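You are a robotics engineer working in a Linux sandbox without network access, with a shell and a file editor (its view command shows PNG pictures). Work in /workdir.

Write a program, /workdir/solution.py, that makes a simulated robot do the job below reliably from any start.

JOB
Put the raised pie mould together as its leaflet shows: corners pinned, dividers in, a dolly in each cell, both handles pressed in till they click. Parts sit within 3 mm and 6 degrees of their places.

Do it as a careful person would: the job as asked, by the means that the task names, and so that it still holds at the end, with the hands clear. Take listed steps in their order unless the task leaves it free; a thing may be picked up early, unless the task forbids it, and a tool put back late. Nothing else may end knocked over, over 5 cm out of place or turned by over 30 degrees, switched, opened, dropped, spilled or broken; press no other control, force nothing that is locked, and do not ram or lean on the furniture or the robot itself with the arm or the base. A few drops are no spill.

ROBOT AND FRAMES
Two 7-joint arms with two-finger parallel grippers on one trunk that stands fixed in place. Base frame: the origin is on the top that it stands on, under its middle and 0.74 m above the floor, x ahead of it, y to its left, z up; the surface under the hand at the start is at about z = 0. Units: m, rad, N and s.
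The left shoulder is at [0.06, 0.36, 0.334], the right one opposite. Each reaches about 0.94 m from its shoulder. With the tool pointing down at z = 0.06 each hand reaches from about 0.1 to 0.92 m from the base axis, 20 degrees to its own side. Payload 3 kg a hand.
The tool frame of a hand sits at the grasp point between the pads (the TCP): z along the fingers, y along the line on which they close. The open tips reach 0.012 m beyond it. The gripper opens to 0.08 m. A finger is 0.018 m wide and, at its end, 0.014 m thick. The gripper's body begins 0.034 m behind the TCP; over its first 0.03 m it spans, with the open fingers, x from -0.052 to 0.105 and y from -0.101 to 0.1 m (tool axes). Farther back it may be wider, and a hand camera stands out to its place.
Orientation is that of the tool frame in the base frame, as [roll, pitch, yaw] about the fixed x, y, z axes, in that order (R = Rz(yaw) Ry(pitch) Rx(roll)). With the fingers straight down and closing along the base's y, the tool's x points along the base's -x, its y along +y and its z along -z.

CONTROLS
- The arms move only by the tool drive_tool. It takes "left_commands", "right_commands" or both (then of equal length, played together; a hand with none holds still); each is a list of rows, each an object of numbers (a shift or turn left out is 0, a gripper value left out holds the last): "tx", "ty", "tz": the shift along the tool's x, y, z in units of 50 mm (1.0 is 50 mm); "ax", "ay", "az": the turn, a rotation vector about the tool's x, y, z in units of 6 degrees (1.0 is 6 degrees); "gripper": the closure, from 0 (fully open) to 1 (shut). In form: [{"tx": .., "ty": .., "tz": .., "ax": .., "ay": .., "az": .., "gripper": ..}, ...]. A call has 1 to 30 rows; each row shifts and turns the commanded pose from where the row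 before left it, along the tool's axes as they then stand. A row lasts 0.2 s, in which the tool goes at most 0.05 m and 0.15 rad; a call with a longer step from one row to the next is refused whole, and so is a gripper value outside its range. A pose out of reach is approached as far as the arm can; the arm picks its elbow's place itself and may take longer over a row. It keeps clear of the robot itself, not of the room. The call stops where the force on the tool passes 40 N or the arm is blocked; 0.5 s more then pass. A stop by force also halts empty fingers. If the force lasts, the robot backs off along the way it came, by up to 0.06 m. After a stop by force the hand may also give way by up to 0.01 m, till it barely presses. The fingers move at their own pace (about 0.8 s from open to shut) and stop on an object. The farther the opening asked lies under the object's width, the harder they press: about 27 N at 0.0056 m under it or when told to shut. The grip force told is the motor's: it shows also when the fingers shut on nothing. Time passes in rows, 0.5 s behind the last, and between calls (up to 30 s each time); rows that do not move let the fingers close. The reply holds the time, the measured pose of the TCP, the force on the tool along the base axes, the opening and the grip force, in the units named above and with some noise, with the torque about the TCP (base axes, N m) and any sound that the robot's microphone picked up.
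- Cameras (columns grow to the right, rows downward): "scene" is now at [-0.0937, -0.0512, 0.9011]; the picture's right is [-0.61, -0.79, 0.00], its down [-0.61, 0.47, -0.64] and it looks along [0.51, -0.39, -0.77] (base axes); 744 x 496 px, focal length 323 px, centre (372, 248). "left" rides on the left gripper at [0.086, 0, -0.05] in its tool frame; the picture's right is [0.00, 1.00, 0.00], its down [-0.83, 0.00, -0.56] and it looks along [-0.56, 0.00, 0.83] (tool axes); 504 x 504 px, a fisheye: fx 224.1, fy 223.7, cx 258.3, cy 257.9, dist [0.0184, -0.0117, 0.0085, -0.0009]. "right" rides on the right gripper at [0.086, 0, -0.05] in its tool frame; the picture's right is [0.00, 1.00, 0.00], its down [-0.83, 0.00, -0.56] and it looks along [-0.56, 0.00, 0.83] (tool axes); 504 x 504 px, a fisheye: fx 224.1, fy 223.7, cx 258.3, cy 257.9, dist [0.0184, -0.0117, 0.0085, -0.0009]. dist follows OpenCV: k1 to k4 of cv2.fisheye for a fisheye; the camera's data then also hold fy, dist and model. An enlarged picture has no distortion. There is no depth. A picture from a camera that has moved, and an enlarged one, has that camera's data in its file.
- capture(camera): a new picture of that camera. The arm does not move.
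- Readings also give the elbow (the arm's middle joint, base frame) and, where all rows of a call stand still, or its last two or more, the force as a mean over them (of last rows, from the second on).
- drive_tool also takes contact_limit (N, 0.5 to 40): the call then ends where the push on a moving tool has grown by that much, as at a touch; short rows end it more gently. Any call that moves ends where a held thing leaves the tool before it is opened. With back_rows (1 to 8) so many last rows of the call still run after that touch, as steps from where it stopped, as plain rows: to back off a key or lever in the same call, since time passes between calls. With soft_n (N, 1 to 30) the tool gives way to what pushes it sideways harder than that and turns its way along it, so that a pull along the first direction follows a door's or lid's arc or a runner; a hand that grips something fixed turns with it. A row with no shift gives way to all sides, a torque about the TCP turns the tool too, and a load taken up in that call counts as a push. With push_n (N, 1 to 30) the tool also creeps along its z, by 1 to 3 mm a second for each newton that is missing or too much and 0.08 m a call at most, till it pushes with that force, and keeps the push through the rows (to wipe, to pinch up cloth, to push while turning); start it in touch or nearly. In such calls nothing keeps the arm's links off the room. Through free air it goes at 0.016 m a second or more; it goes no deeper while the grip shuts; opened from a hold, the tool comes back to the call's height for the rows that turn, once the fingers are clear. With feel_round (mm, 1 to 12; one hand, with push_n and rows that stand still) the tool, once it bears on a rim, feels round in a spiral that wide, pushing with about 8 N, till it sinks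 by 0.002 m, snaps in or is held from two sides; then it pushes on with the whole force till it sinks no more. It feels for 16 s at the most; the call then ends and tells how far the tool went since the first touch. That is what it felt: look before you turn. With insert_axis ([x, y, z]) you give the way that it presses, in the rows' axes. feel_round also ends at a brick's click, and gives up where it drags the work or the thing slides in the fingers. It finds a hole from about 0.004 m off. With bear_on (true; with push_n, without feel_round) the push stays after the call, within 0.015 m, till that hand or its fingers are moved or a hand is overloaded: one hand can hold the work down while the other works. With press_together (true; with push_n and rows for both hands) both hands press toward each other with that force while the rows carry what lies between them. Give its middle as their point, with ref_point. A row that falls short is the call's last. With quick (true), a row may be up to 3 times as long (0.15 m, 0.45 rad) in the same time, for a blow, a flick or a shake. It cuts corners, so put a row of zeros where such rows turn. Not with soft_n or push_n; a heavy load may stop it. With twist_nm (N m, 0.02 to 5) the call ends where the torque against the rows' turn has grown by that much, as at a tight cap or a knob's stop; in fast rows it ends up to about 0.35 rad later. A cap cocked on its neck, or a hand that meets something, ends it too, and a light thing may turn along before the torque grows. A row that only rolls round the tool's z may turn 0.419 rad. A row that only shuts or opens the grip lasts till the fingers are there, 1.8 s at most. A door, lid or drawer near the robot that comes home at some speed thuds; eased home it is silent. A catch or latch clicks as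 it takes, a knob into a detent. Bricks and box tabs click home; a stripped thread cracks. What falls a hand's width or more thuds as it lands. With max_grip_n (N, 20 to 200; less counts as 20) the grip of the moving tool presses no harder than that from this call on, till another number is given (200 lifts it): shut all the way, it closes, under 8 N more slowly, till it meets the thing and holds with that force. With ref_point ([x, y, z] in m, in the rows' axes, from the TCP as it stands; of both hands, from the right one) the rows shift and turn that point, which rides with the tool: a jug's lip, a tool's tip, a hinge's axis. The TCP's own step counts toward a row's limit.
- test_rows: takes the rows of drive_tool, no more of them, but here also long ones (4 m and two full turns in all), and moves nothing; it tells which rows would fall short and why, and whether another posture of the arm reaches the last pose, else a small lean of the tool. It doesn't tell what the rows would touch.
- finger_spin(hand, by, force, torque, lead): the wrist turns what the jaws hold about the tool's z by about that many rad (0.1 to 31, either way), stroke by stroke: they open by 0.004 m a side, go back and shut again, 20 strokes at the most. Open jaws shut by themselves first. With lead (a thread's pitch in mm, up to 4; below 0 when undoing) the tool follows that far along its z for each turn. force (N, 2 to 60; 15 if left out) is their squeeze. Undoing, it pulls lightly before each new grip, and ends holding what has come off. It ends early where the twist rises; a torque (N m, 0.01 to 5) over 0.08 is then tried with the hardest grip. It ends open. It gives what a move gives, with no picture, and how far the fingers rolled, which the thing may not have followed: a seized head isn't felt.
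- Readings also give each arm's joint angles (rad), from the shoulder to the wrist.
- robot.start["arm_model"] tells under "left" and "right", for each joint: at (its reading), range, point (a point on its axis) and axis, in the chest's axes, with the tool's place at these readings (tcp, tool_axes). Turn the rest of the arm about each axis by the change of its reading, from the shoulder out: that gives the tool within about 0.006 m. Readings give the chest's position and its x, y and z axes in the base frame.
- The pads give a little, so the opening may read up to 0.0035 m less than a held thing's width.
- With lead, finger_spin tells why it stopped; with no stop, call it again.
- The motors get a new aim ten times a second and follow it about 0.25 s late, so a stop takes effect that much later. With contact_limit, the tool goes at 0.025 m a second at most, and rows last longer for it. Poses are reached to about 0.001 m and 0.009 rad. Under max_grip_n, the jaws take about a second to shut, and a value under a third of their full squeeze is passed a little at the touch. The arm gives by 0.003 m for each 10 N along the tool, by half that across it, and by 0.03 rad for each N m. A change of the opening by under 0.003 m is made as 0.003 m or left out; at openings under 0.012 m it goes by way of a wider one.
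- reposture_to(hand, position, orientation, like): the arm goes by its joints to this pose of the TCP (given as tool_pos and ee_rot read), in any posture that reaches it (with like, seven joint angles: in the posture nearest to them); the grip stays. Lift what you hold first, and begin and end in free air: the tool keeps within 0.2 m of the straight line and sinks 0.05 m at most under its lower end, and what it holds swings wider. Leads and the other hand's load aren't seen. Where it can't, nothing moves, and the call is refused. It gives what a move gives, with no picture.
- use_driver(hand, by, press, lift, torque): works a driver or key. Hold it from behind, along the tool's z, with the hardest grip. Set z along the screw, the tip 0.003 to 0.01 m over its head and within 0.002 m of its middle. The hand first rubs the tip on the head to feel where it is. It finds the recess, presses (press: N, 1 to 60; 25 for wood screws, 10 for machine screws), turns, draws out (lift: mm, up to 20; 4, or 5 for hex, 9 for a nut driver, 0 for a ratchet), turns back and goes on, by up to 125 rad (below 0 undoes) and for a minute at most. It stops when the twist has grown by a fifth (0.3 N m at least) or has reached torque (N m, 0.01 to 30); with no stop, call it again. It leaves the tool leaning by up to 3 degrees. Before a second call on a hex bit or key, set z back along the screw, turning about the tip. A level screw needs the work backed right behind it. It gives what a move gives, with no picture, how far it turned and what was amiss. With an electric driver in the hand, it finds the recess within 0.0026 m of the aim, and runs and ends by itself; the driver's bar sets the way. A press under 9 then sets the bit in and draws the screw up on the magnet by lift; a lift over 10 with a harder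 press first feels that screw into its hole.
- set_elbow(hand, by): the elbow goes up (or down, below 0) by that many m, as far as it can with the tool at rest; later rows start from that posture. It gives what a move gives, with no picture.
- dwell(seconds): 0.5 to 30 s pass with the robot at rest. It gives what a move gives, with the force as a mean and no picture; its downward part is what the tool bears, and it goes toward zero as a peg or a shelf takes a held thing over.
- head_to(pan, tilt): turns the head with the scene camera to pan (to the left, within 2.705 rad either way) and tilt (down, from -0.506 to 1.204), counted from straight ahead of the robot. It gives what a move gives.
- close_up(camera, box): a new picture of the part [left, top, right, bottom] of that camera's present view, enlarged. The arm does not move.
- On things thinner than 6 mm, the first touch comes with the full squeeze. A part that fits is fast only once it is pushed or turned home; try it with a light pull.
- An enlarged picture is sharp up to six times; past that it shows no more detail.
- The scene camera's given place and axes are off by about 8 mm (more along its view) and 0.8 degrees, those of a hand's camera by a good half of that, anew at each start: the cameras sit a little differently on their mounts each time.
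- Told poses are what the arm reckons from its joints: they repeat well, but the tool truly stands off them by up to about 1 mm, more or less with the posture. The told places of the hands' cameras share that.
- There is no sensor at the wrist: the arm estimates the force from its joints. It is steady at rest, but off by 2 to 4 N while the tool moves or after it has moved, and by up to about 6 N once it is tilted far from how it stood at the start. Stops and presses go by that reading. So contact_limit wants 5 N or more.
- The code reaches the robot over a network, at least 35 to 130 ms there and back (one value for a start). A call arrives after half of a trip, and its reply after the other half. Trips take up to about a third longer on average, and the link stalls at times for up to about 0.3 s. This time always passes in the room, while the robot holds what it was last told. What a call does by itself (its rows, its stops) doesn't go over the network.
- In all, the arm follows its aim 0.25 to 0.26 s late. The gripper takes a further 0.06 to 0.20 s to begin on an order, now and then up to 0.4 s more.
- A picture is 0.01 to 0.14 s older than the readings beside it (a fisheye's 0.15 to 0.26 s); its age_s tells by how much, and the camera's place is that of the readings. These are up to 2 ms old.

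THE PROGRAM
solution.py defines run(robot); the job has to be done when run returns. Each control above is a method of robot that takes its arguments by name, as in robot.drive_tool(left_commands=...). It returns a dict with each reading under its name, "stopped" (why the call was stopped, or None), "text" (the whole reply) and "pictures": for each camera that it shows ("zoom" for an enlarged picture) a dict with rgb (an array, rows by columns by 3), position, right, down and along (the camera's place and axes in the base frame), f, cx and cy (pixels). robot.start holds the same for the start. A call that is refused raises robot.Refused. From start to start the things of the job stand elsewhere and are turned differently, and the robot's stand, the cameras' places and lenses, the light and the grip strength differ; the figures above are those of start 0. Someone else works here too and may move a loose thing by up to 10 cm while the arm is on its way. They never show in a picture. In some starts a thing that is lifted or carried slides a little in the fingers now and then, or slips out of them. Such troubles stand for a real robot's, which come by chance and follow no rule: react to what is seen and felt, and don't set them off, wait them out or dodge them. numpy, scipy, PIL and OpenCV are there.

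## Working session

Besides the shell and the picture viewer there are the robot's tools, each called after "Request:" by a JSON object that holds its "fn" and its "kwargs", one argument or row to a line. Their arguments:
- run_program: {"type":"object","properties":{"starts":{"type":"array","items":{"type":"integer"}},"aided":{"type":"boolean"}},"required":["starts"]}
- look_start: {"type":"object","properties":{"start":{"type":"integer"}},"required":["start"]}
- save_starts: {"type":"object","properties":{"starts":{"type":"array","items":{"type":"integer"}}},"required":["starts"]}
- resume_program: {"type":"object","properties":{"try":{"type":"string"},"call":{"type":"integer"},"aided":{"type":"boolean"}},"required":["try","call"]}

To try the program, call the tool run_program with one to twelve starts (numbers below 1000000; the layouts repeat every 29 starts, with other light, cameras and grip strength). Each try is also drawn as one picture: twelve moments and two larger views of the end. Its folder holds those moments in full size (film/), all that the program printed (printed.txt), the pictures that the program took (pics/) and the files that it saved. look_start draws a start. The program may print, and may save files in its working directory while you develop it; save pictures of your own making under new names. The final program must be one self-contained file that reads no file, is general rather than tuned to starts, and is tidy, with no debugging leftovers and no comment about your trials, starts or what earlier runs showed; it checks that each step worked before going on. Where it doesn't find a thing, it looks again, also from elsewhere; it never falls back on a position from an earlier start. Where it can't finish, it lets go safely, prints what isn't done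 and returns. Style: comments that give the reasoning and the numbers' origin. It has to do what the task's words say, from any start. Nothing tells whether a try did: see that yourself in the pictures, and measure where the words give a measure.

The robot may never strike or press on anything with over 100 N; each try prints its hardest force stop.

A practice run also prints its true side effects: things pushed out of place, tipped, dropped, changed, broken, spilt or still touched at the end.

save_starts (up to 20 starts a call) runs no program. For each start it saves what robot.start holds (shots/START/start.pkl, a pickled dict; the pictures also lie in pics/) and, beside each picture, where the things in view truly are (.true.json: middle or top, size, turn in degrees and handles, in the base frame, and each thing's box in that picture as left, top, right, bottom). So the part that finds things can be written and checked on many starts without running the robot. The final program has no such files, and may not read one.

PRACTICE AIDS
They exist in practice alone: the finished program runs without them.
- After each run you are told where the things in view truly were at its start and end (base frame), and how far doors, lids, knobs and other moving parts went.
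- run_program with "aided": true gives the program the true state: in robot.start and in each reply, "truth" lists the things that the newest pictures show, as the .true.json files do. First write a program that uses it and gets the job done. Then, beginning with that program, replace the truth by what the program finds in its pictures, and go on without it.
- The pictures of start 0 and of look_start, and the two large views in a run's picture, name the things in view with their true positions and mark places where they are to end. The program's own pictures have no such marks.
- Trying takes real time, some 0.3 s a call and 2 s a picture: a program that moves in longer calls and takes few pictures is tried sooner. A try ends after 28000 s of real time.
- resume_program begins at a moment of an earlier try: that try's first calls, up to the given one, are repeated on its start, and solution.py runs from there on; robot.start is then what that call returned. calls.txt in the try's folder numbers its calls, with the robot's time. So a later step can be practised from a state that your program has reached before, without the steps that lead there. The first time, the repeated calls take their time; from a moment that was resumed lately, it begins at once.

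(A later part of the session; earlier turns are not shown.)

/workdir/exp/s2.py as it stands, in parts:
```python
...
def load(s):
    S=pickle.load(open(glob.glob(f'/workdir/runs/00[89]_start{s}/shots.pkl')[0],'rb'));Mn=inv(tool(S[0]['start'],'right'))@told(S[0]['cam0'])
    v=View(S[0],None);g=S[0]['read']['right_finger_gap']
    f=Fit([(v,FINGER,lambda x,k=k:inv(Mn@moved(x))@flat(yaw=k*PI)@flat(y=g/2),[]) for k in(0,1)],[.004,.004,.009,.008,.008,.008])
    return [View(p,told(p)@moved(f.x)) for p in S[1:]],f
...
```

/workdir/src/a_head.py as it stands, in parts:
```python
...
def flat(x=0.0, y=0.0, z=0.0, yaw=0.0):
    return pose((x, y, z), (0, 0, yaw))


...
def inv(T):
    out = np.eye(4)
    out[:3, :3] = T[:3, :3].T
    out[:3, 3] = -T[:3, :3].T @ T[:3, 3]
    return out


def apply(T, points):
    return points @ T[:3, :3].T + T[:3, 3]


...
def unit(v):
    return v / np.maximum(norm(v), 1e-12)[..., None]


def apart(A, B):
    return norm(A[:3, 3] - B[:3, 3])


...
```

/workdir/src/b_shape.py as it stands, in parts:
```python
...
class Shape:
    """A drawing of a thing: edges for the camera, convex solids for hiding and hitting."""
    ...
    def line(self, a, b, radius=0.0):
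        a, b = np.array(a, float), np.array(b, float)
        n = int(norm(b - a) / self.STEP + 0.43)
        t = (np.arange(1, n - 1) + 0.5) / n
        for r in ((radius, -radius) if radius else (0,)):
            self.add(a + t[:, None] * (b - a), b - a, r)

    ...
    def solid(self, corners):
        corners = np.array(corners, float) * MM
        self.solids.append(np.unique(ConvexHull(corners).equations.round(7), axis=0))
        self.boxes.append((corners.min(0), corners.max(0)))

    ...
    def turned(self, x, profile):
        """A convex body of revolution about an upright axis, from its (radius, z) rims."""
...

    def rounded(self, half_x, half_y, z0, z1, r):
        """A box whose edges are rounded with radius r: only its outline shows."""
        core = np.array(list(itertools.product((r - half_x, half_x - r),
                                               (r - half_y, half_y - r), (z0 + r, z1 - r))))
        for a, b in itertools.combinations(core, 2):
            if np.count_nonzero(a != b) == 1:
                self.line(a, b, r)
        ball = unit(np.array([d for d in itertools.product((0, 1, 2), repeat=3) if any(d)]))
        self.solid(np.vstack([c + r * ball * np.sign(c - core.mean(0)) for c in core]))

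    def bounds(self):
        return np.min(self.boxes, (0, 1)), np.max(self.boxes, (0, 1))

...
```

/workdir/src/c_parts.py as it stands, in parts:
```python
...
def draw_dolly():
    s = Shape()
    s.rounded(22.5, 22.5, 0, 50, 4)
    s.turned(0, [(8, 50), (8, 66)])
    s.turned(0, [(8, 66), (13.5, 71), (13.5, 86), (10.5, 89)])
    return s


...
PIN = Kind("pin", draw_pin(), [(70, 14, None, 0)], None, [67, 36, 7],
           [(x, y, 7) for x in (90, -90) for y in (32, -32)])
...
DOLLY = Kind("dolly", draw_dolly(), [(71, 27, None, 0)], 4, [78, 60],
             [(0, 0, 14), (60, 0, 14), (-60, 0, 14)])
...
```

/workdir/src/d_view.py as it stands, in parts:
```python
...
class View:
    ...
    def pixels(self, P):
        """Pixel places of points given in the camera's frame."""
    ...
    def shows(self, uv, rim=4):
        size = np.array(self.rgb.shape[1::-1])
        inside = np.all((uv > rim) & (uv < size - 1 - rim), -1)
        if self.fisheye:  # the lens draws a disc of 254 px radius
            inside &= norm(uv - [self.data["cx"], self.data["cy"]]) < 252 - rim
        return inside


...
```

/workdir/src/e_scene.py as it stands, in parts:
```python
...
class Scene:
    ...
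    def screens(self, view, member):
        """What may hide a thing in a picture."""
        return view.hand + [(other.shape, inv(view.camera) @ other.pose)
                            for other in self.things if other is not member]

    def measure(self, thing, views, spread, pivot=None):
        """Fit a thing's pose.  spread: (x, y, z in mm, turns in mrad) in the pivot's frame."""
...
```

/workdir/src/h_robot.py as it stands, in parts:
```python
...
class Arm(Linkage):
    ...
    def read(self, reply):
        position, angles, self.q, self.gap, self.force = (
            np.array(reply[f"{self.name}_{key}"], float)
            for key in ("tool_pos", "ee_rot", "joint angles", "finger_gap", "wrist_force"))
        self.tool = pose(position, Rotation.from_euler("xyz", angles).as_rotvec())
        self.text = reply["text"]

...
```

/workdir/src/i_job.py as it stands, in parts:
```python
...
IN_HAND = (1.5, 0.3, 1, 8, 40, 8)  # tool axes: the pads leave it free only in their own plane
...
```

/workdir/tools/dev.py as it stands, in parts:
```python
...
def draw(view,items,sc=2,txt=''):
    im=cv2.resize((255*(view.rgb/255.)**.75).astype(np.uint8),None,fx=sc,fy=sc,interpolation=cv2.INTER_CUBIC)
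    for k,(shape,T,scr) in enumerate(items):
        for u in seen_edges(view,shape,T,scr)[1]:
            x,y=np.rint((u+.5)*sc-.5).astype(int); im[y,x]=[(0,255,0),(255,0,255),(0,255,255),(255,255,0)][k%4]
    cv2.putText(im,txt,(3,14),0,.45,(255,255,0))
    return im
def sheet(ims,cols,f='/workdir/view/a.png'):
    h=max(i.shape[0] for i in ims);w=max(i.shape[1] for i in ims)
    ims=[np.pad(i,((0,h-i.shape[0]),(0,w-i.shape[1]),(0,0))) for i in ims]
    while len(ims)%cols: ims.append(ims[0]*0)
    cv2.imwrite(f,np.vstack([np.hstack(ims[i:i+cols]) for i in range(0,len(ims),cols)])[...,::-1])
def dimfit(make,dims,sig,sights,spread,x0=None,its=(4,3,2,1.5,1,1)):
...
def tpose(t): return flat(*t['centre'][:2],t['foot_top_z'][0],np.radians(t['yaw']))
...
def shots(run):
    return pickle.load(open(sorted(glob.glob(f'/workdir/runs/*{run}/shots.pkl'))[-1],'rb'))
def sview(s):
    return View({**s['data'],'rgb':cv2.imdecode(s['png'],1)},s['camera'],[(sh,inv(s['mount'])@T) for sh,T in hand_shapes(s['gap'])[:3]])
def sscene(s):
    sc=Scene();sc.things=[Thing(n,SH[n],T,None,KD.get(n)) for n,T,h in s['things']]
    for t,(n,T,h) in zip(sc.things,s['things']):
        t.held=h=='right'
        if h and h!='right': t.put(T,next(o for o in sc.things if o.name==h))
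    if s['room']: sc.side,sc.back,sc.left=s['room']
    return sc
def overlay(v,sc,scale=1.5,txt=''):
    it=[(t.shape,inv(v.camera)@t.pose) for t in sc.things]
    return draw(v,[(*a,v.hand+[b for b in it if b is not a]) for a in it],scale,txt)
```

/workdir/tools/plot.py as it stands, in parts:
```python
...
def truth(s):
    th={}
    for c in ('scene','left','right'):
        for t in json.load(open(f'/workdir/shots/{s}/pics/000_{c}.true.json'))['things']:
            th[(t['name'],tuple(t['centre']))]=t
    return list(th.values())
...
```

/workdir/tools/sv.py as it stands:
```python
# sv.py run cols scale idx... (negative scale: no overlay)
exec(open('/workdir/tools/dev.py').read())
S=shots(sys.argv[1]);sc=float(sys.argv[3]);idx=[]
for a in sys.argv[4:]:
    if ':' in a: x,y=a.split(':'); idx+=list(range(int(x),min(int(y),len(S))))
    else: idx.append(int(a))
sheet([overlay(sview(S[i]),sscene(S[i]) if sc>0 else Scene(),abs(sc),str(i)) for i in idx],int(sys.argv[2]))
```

Request:
{"fn": "resume_program", "kwargs": {
  "try": "010_start4",
  "call": 416,
  "aided": true
}}

```text
start 4: the program ran to its end; ended at 537 s after 35 calls; force stops 0; side effects: mould handle is still touched; picture: runs/013_start4/film.png
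truly, at the start (base frame, m): mould base middle [0.378, -0.201, 0.007], turned -92.0 degrees; long mould wall middle [0.261, 0.079, 0.044], turned -80.0 degrees; short mould wall middle [0.192, 0.124, 0.044], turned -80.0 degrees; copper divider middle [0.133, 0.113, 0.048], turned -80.0 degrees; long mould wall middle [0.32, 0.09, 0.044], turned -80.0 degrees; short mould wall middle [0.212, 0.014, 0.044], turned -80.0 degrees; copper divider middle [0.153, 0.003, 0.048], turned -80.0 degrees; corner pin middle [0.402, -0.405, 0.048], turned -92.0 degrees; corner pin middle [0.4, -0.449, 0.048], turned -92.0 degrees; corner pin middle [0.448, -0.406, 0.048], turned -92.0 degrees; corner pin middle [0.446, -0.449, 0.048], turned -92.0 degrees; pie dolly middle [0.105, -0.142, 0.045], turned -143.0 degrees; pie dolly middle [0.239, -0.141, 0.045], turned 30.0 degrees; pie dolly middle [0.407, -0.535, 0.045], turned 96.0 degrees; mould handle middle [0.358, -0.384, 0.043], turned -2.0 degrees; mould handle middle [0.355, -0.466, 0.043], turned -2.0 degrees
truly, at the end (base frame, m): mould base middle [0.378, -0.201, 0.009], turned -92.0 degrees; long mould wall middle [0.346, -0.2, 0.042], turned 88.0 degrees; short mould wall middle [0.381, -0.111, 0.04], turned 178.0 degrees; copper divider middle [0.379, -0.171, 0.054], turned 178.0 degrees; long mould wall middle [0.41, -0.202, 0.042], turned -92.0 degrees; short mould wall middle [0.375, -0.291, 0.043], turned 179.0 degrees; copper divider middle [0.378, -0.23, 0.055], turned 178.0 degrees; corner pin middle [0.413, -0.112, 0.049], turned -46.0 degrees; corner pin middle [0.406, -0.292, 0.051], turned -71.0 degrees; corner pin middle [0.349, -0.11, 0.049], turned -24.0 degrees; corner pin middle [0.343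, -0.29, 0.051], turned -93.0 degrees; pie dolly middle [0.377, -0.2, 0.06], turned -92.0 degrees; pie dolly middle [0.382, -0.143, 0.06], turned 87.0 degrees; pie dolly middle [0.376, -0.261, 0.061], turned 89.0 degrees; mould handle middle [0.382, -0.081, 0.026], turned 88.0 degrees; mould handle middle [0.374, -0.321, 0.028], turned -92.0 degrees
```

```bash
cd /workdir; cat runs/013*/log.txt | cut -c1-200
```

```text
[0] start [ 374.1 -319.4   57.6] 57.6 [ 0.9 -0.2  1.6] ['right_wrist_torque: [-0.3, 0.03, 0.17]']
[0] a [ 374.1 -319.4   51.9] 51.6 [0.4 0.  1.2] ['right_wrist_torque: [-0.25, -0.04, 0.14]']
[0] 0 [ 374.6 -320.    51.3] 50.6 [0.6 0.2 1.1] ['right_wrist_torque: [-0.29, 0.01, 0.1]']
[0] 1 [ 374.9 -319.9   50. ] 49.6 [0.7 0.3 1.2] ['right_wrist_torque: [-0.27, 0.02, 0.09]']
[0] 2 [ 374.9 -320.1   49.1] 48.599999999999994 [0.6 0.4 1.6] ['right_wrist_torque: [-0.29, 0.02, 0.12]']
[0] 3 [ 375.  -319.8   47.7] 47.599999999999994 [0.6 0.6 1.5] ['right_wrist_torque: [-0.33, 0.0, 0.15]']
[0] 4 [ 375.  -319.8   47.7] 46.599999999999994 [0.4 1.2 1.4] ['right_wrist_torque: [-0.29, 0.0, 0.15]']
[0] 5 [ 374.5 -319.6   46.3] 45.599999999999994 [0.6 2.8 2.7] ['right_wrist_torque: [-0.3, -0.02, 0.11]']
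[0] 6 [ 374.5 -319.8   44.8] 44.599999999999994 [1.8 3.7 2.6] ['right_wrist_torque: [-0.33, -0.12, -0.01]']
[0] 7 [ 374.5 -319.8   44.8] 43.599999999999994 [2.1 3.1 1.6] ['right_wrist_torque: [-0.31, -0.13, -0.01]']
[0] 8 [ 374.3 -319.8   43.9] 42.599999999999994 [1.2 4.  3. ] ['right_wrist_torque: [-0.39, -0.05, 0.04]']
[0] 9 [ 374.5 -319.8   42.7] 41.599999999999994 [0.7 4.1 3.1] ['right_wrist_torque: [-0.4, -0.04, 0.07]']
[0] 10 [ 374.3 -320.    41.7] 40.59999999999999 [0.3 4.4 3.7] ['right_wrist_torque: [-0.38, -0.04, 0.05]']
[0] 11 [ 374.3 -320.1   41.6] 39.59999999999999 [1.5 4.9 6. ] ['right_wrist_torque: [-0.38, -0.12, 0.04]']
[0] 12 [ 374.4 -320.2   41.5] 38.59999999999999 [-0.2  5.3 11.2] ['right_wrist_torque: [-0.39, -0.04, 0.03]']
[0] 13 [ 374.5 -320.3   41.5] 37.59999999999999 [-1.   6.  15.1] ['right_wrist_torque: [-0.38, 0.01, 0.02]']
[0] 14 [ 374.6 -320.3   41.3] 36.59999999999999 [ 0.1  6.  17.5] ['right_wrist_torque: [-0.34, -0.09, 0.01]']
[0] 15 [ 374.7 -319.9   40.4] 35.59999999999999 [-1.9  7.  20.6] ['right_wrist_torque: [-0.59, -0.22, 0.0]', 'heard: snap']
[0] 16 [ 374.6 -319.8   40.4] 34.59999999999999 [-2.   9.4 20. ] ['right_wrist_torque: [-0.26, -0.01, 0.04]']
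[0] 17 [ 374.6 -319.8   40.4] 33.59999999999999 [-3.   5.8 27.6] ['right_wrist_torque: [-0.45, 0.0, -0.04]']
[1] 0 [ 374.6 -319.8   40.4] 34.59999999999999 [-1.   4.9 19. ] ['right_wrist_torque: [-0.26, 0.0, 0.05]']
[1] -1 [ 374.7 -319.9   40.4] 35.59999999999999 [-4.3  9.  22. ] ['right_wrist_torque: [-0.94, -0.54, -0.05]']
[1] -2 [ 374.7 -319.8   40.4] 36.59999999999999 [-0.9  5.  15.6] ['right_wrist_torque: [-0.51, -0.01, 0.05]']
[1] -3 [ 374.7 -319.9   40.4] 37.59999999999999 [-1.3  6.7 14.1] ['right_wrist_torque: [-0.68, -0.24, 0.0]']
[1] -4 [ 374.7 -319.9   40.4] 38.59999999999999 [-0.4  6.   8.3] ['right_wrist_torque: [-0.6, -0.19, 0.05]']
[1] -5 [ 374.7 -319.9   40.4] 39.59999999999999 [0.7 5.1 4.2] ['right_wrist_torque: [-0.53, -0.14, 0.04]']
[1] -6 [ 374.7 -319.9   40.4] 40.59999999999999 [1.4 4.4 0.2] ['right_wrist_torque: [-0.52, -0.15, 0.06]']
[1] -7 [ 374.6 -320.    40.4] 41.599999999999994 [ 1.8  3.9 -3.6] ['right_wrist_torque: [-0.51, -0.13, 0.06]']
[1] -8 [ 374.2 -320.    40.5] 42.599999999999994 [ 0.6  2.7 -7.4] ['right_wrist_torque: [-0.44, -0.14, 0.02]']
[1] -9 [ 374.3 -319.8   41.5] 43.599999999999994 [ 0.5 -0.7 -7.4] ['right_wrist_torque: [-0.55, -0.18, -0.07]']
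[1] -10 [ 374.3 -319.6   42.7] 44.599999999999994 [ 0.7 -1.5 -7.4] ['right_wrist_torque: [-0.67, -0.11, -0.12]']
[1] -11 [ 373.8 -319.3   43.9] 45.599999999999994 [ 0.6  1.5 -8.2] ['right_wrist_torque: [-0.54, -0.03, -0.07]']
```

```bash
cd /workdir && cat > exp/h3.py <<'EOF'
exec(open('/workdir/tools/dev.py').read())
S=pickle.load(open('runs/007_start22/shots.pkl','rb'))
ims=[(255*(p['rgb']/255.)**.6).astype(np.uint8) for p in S if p['tag']=='side']
S=shots('010_start4')
ims+=[overlay(sview(S[i]),sscene(S[i]),1) for i in(58,63,68,65)]
sheet(ims,4)
EOF
OMP_NUM_THREADS=1 python exp/h3.py
```

```text
(no output)
```

View /workdir/view/a.png

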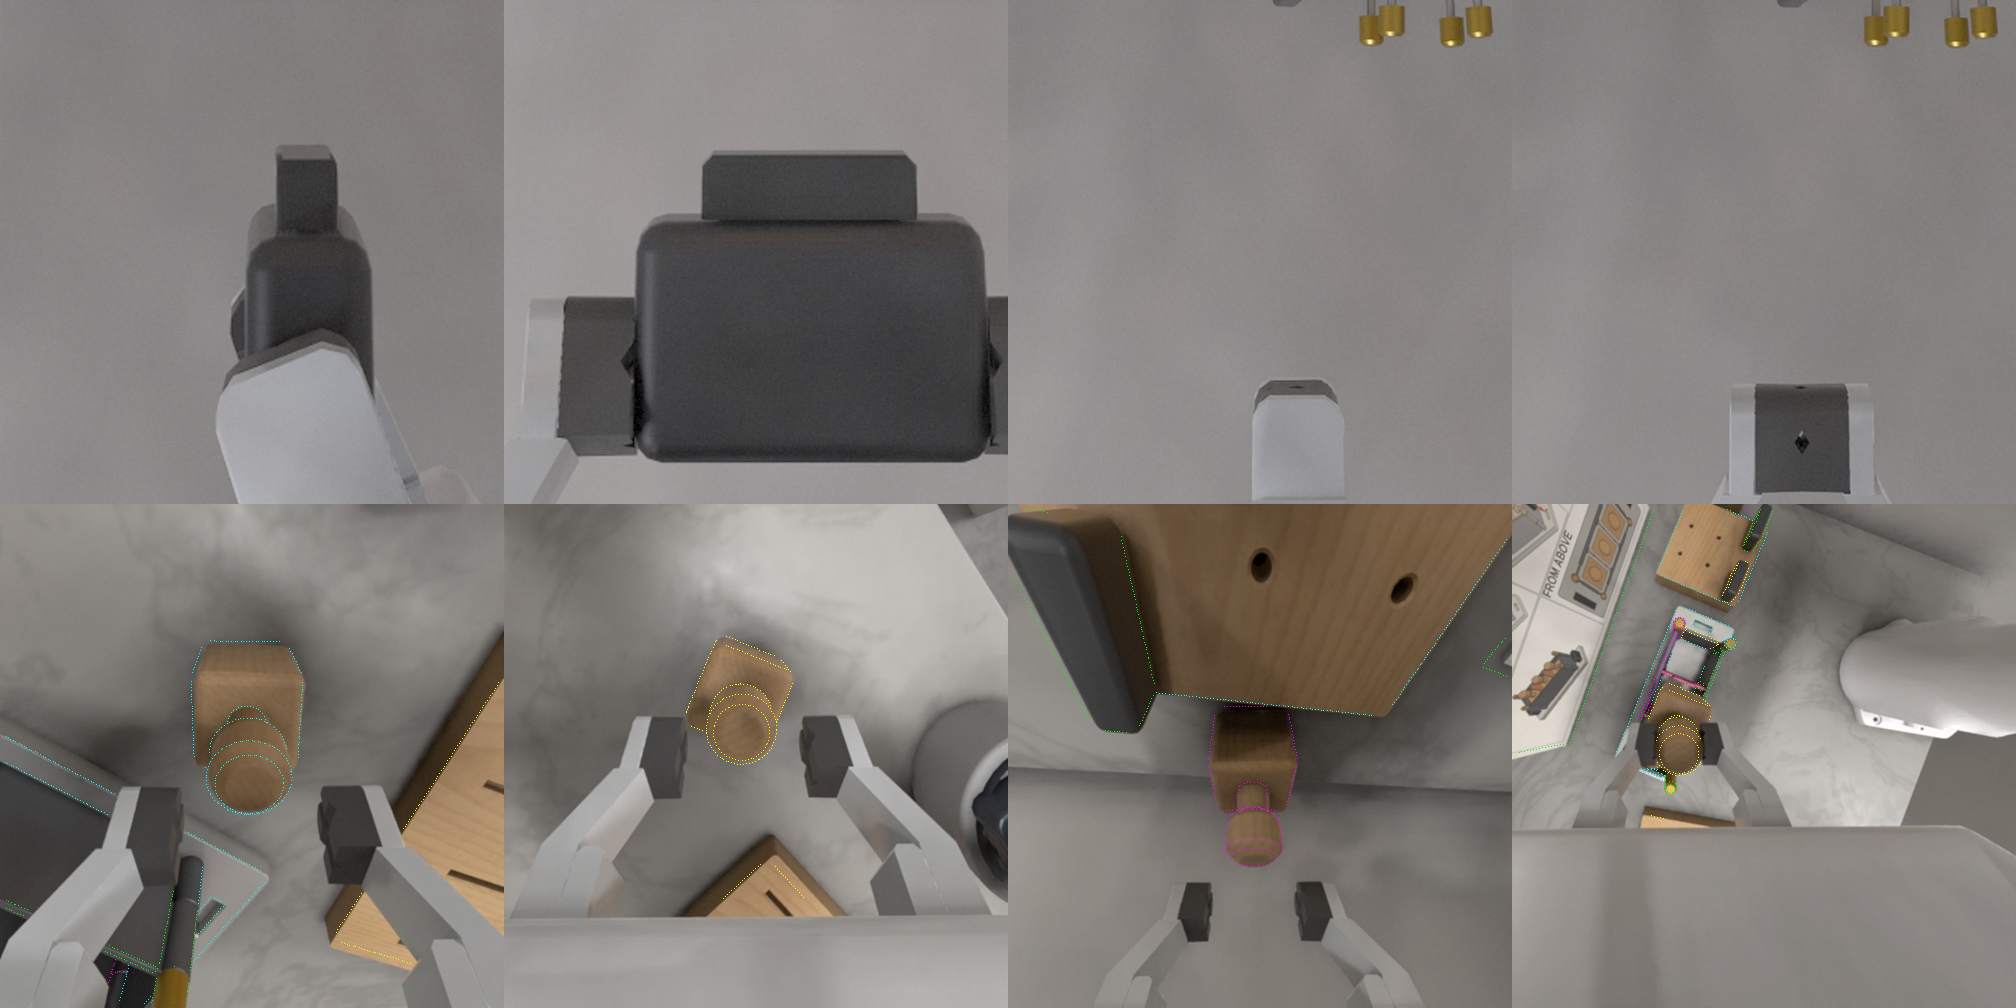

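```bash
cd /workdir && cat > exp/h4.py <<'EOF'
exec(open('/workdir/tools/dev.py').read())
S=shots('010_start4')
def mk(w,h,r,rn,R,z0,z1,z2,rt):
    s=Shape();s.rounded(w,w,0,h,r);s.turned(0,[(rn,h),(rn,z0)]);s.turned(0,[(rn,z0),(R,z1),(R,z2),(rt,90)]);return s
d=dict(w=22.53,h=50.03,r=4.02,rn=8.01,R=13.51,z0=66.1,z1=71.1,z2=86.05,rt=10.52);sig=dict(w=1,h=2,r=1,rn=1,R=1,z0=2,z1=2,z2=2,rt=1)
si=[]
for k,idx in enumerate(((57,58),(62,63),(67,68))):
    sc=sscene(S[idx[1]]);D=min([t for t in sc.things if t.kind is DOLLY],key=lambda t:apart(t.pose,S[idx[1]]['tool']))
    tr=min([t for t in truth(4) if t['name']=='pie dolly'],key=lambda t:apart(tpose(t),D.pose));print(tr)
    for i in idx:
        v=sview(S[i]);si.append((v,lambda x,k=k,T=inv(v.camera)@tpose(tr):T@flat(*x[4*k:4*k+4]),sc.screens(v,D)))
d,x=dimfit(mk,d,sig,si,np.array([.001,.001,.0004,.01]*3),its=(4,4,3,3,2,2,1.5,1,1));print(x*1000)
ims=[]
for v,p,s in si[1::2]:
    c=v.pixels(apply(p(x),np.array([0,0,.055])));ims.append(draw(v,[(mk(**d),p(x),s)],3)[int(c[1]-100)*3:int(c[1]+100)*3,int(c[0]-75)*3:int(c[0]+75)*3])
for i in(30,35,45):
    sc=sscene(S[i]);v=sview(S[i]);P=[t for t in sc.things if t.held][0];f=sc.measure(P,[v],IN_HAND,S[i]['tool']);T=inv(v.camera)@f.pose
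    c=v.pixels(apply(T,np.array([0,0,.05])));ims.append(draw(v,[(PIN.shape,T,v.hand)],3)[int(c[1]-100)*3:int(c[1]+100)*3,int(c[0]-75)*3:int(c[0]+75)*3])
sheet(ims,3)
EOF
OMP_NUM_THREADS=1 python exp/h4.py
```

```text
{'name': 'pie dolly', 'centre': [0.239, -0.141, 0.045], 'size': [0.045, 0.045, 0.089], 'yaw': 30.0, 'tilt': 0, 'foot_top_z': [0.0, 0.089], 'box': [415, 89, 484, 156]}
{'name': 'pie dolly', 'centre': [0.105, -0.142, 0.045], 'size': [0.045, 0.045, 0.089], 'yaw': -143.0, 'tilt': 0, 'foot_top_z': [0.0, 0.089], 'box': [420, 33, 478, 85]}
{'name': 'pie dolly', 'centre': [0.407, -0.535, 0.045], 'size': [0.045, 0.045, 0.089], 'yaw': 96.0, 'tilt': 0, 'foot_top_z': [0.0, 0.089], 'box': [171, 186, 212, 233]}
support 0.74 rms 0.48 w=21.99(0.07) h=51.21(0.20) r=4.39(0.31) rn=8.89(0.08) R=13.33(0.04) z0=68.25(0.20) z1=71.27(0.15) z2=83.93(0.10) rt=8.83(0.05)
[ -0.278   0.073   0.265  -6.834   0.556   0.502   0.129  -4.759  -0.407   0.207  -0.537 -22.254]
   fit pin [ -0.4  -0.1   1.2 -15.4  20.5  -3.1] sup 0.80 n 134
   fit pin [-0.9 -0.   0.4 26.8 25.4  5.1] sup 0.90 n 140
   fit pin [-0.9 -0.1  0.2 27.  11.   8.3] sup 0.89 n 162
```

View /workdir/view/a.png

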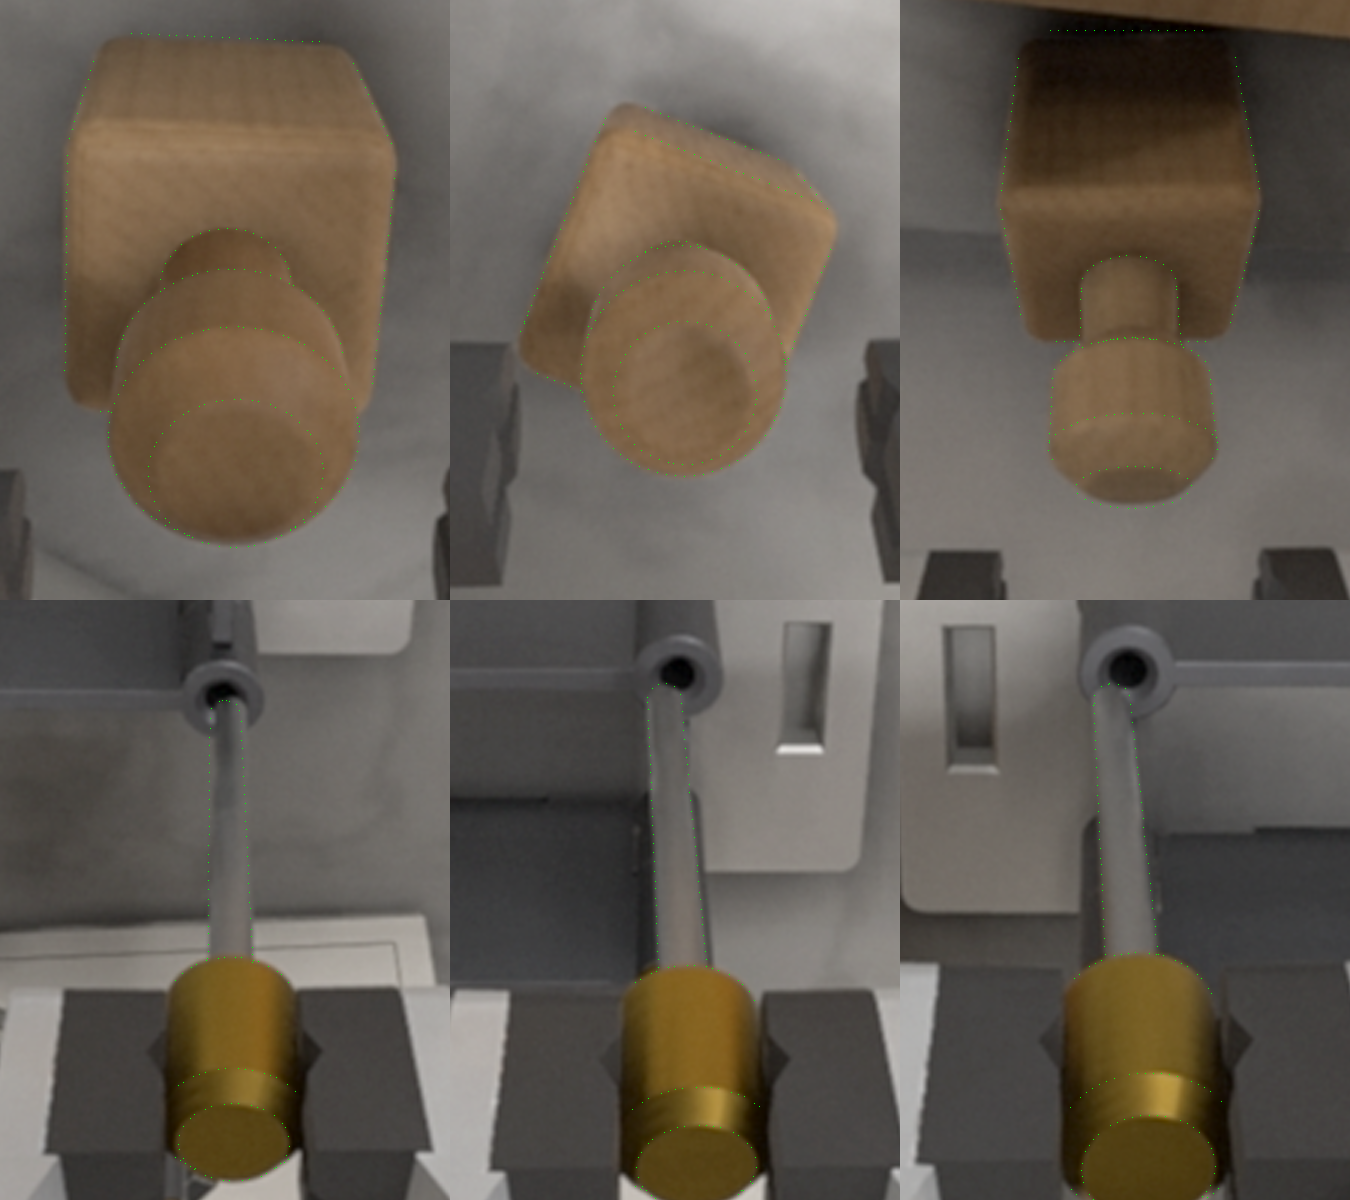

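```bash
cd /workdir && python - <<'EOF'
p='src/b_shape.py';s=open(p).read()
a=s.index('    def rounded(');b=s.index('    def bounds')
s=s[:a]+'''    def rounded(self, half_x, half_y, z0, z1, r, draft=0.0):
        """A box with edges of radius r, narrower below by the draft: only its outline shows."""
        signs = np.array(list(itertools.product((-1, 1), repeat=3)))
        inset = r + draft * (signs[:, 2:] < 0) * [1, 1, 0]
        core = signs * ([half_x, half_y, (z1 - z0) / 2] - inset) + [0, 0, (z0 + z1) / 2]
        for a, b in itertools.combinations(range(8), 2):
            if np.count_nonzero(signs[a] != signs[b]) == 1:
                self.line(core[a], core[b], r)
        ball = unit(np.array([d for d in itertools.product((0, 1, 2), repeat=3) if any(d)]))
        self.solid(np.vstack([c + r * ball * sign for c, sign in zip(core, signs)]))

'''+s[b:]
open(p,'w').write(s)
p='exp/h4.py';s=open(p).read()
s=s.replace("rt):","rt,dr):").replace("s.rounded(w,w,0,h,r)","s.rounded(w,w,0,h,r,dr)").replace("(rt,90)","(rt,89.3)").replace("rt=10.52","rt=9.02,dr=2").replace("rt=1)","rt=1,dr=2)").replace("rn=8.01","rn=8.91").replace("z2=86.05","z2=84.05").replace("for i in(30,35,45)","for i in()")
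open(p,'w').write(s)
EOF
OMP_NUM_THREADS=1 python exp/h4.py | grep -v name
```

```text
support 0.78 rms 0.45 w=22.12(0.07) h=50.40(0.21) r=4.08(0.35) rn=8.84(0.09) R=13.38(0.04) z0=65.27(0.19) z1=70.61(0.15) z2=83.32(0.10) rt=7.99(0.05) dr=0.31(0.10)
[-0.177  0.025  0.868 -2.112  0.622  0.513  0.352 -3.177 -0.72   0.176 -0.041 -9.789]
```

View /workdir/view/a.png

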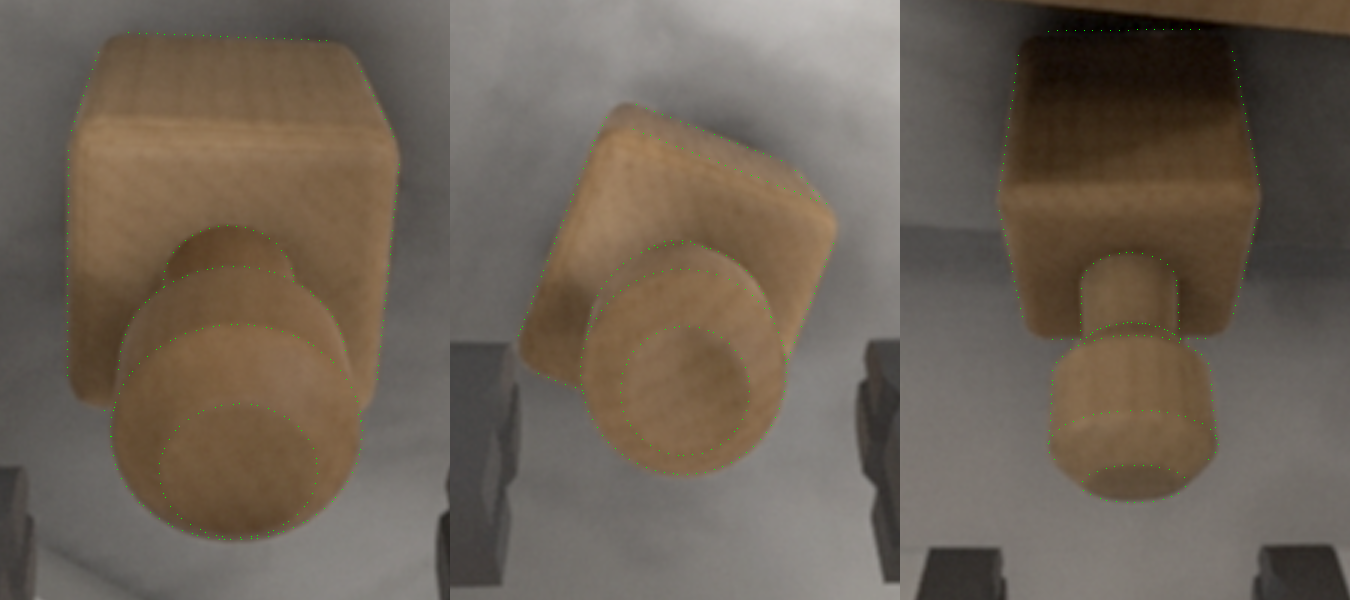

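```bash
cd /workdir && python - <<'EOF'
p='src/b_shape.py';s=open(p).read()
a=s.index('    def rounded(');b=s.index('    def bounds')
s=s[:a]+'''    def rounded(self, half_x, half_y, z0, z1, r):
        """A box whose edges are rounded with radius r: only its outline shows."""
        core = np.array(list(itertools.product((r - half_x, half_x - r),
                                               (r - half_y, half_y - r), (z0 + r, z1 - r))))
        for a, b in itertools.combinations(core, 2):
            if np.count_nonzero(a != b) == 1:
                self.line(a, b, r)
        ball = unit(np.array([d for d in itertools.product((0, 1, 2), repeat=3) if any(d)]))
        self.solid(np.vstack([c + r * ball * np.sign(c - core.mean(0)) for c in core]))

'''+s[b:]
open(p,'w').write(s)
p='src/c_parts.py';s=open(p).read()
s=s.replace('''    s.rounded(22.5, 22.5, 0, 50, 4)
    s.turned(0, [(8, 50), (8, 66)])
    s.turned(0, [(8, 66), (13.5, 71), (13.5, 86), (10.5, 89)])
''','''    s.rounded(22.2, 22.2, 0.6, 51, 4.3)
    s.turned(0, [(8.85, 51), (8.85, 65.7)])
    s.turned(0, [(8.85, 65.7), (13.4, 71), (13.4, 83.7), (8.1, 89.5)])
''')
open(p,'w').write(s)
EOF
python tools/sv.py 010_start28 3 1.3 53 54 21
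```

```text
(no output)
```

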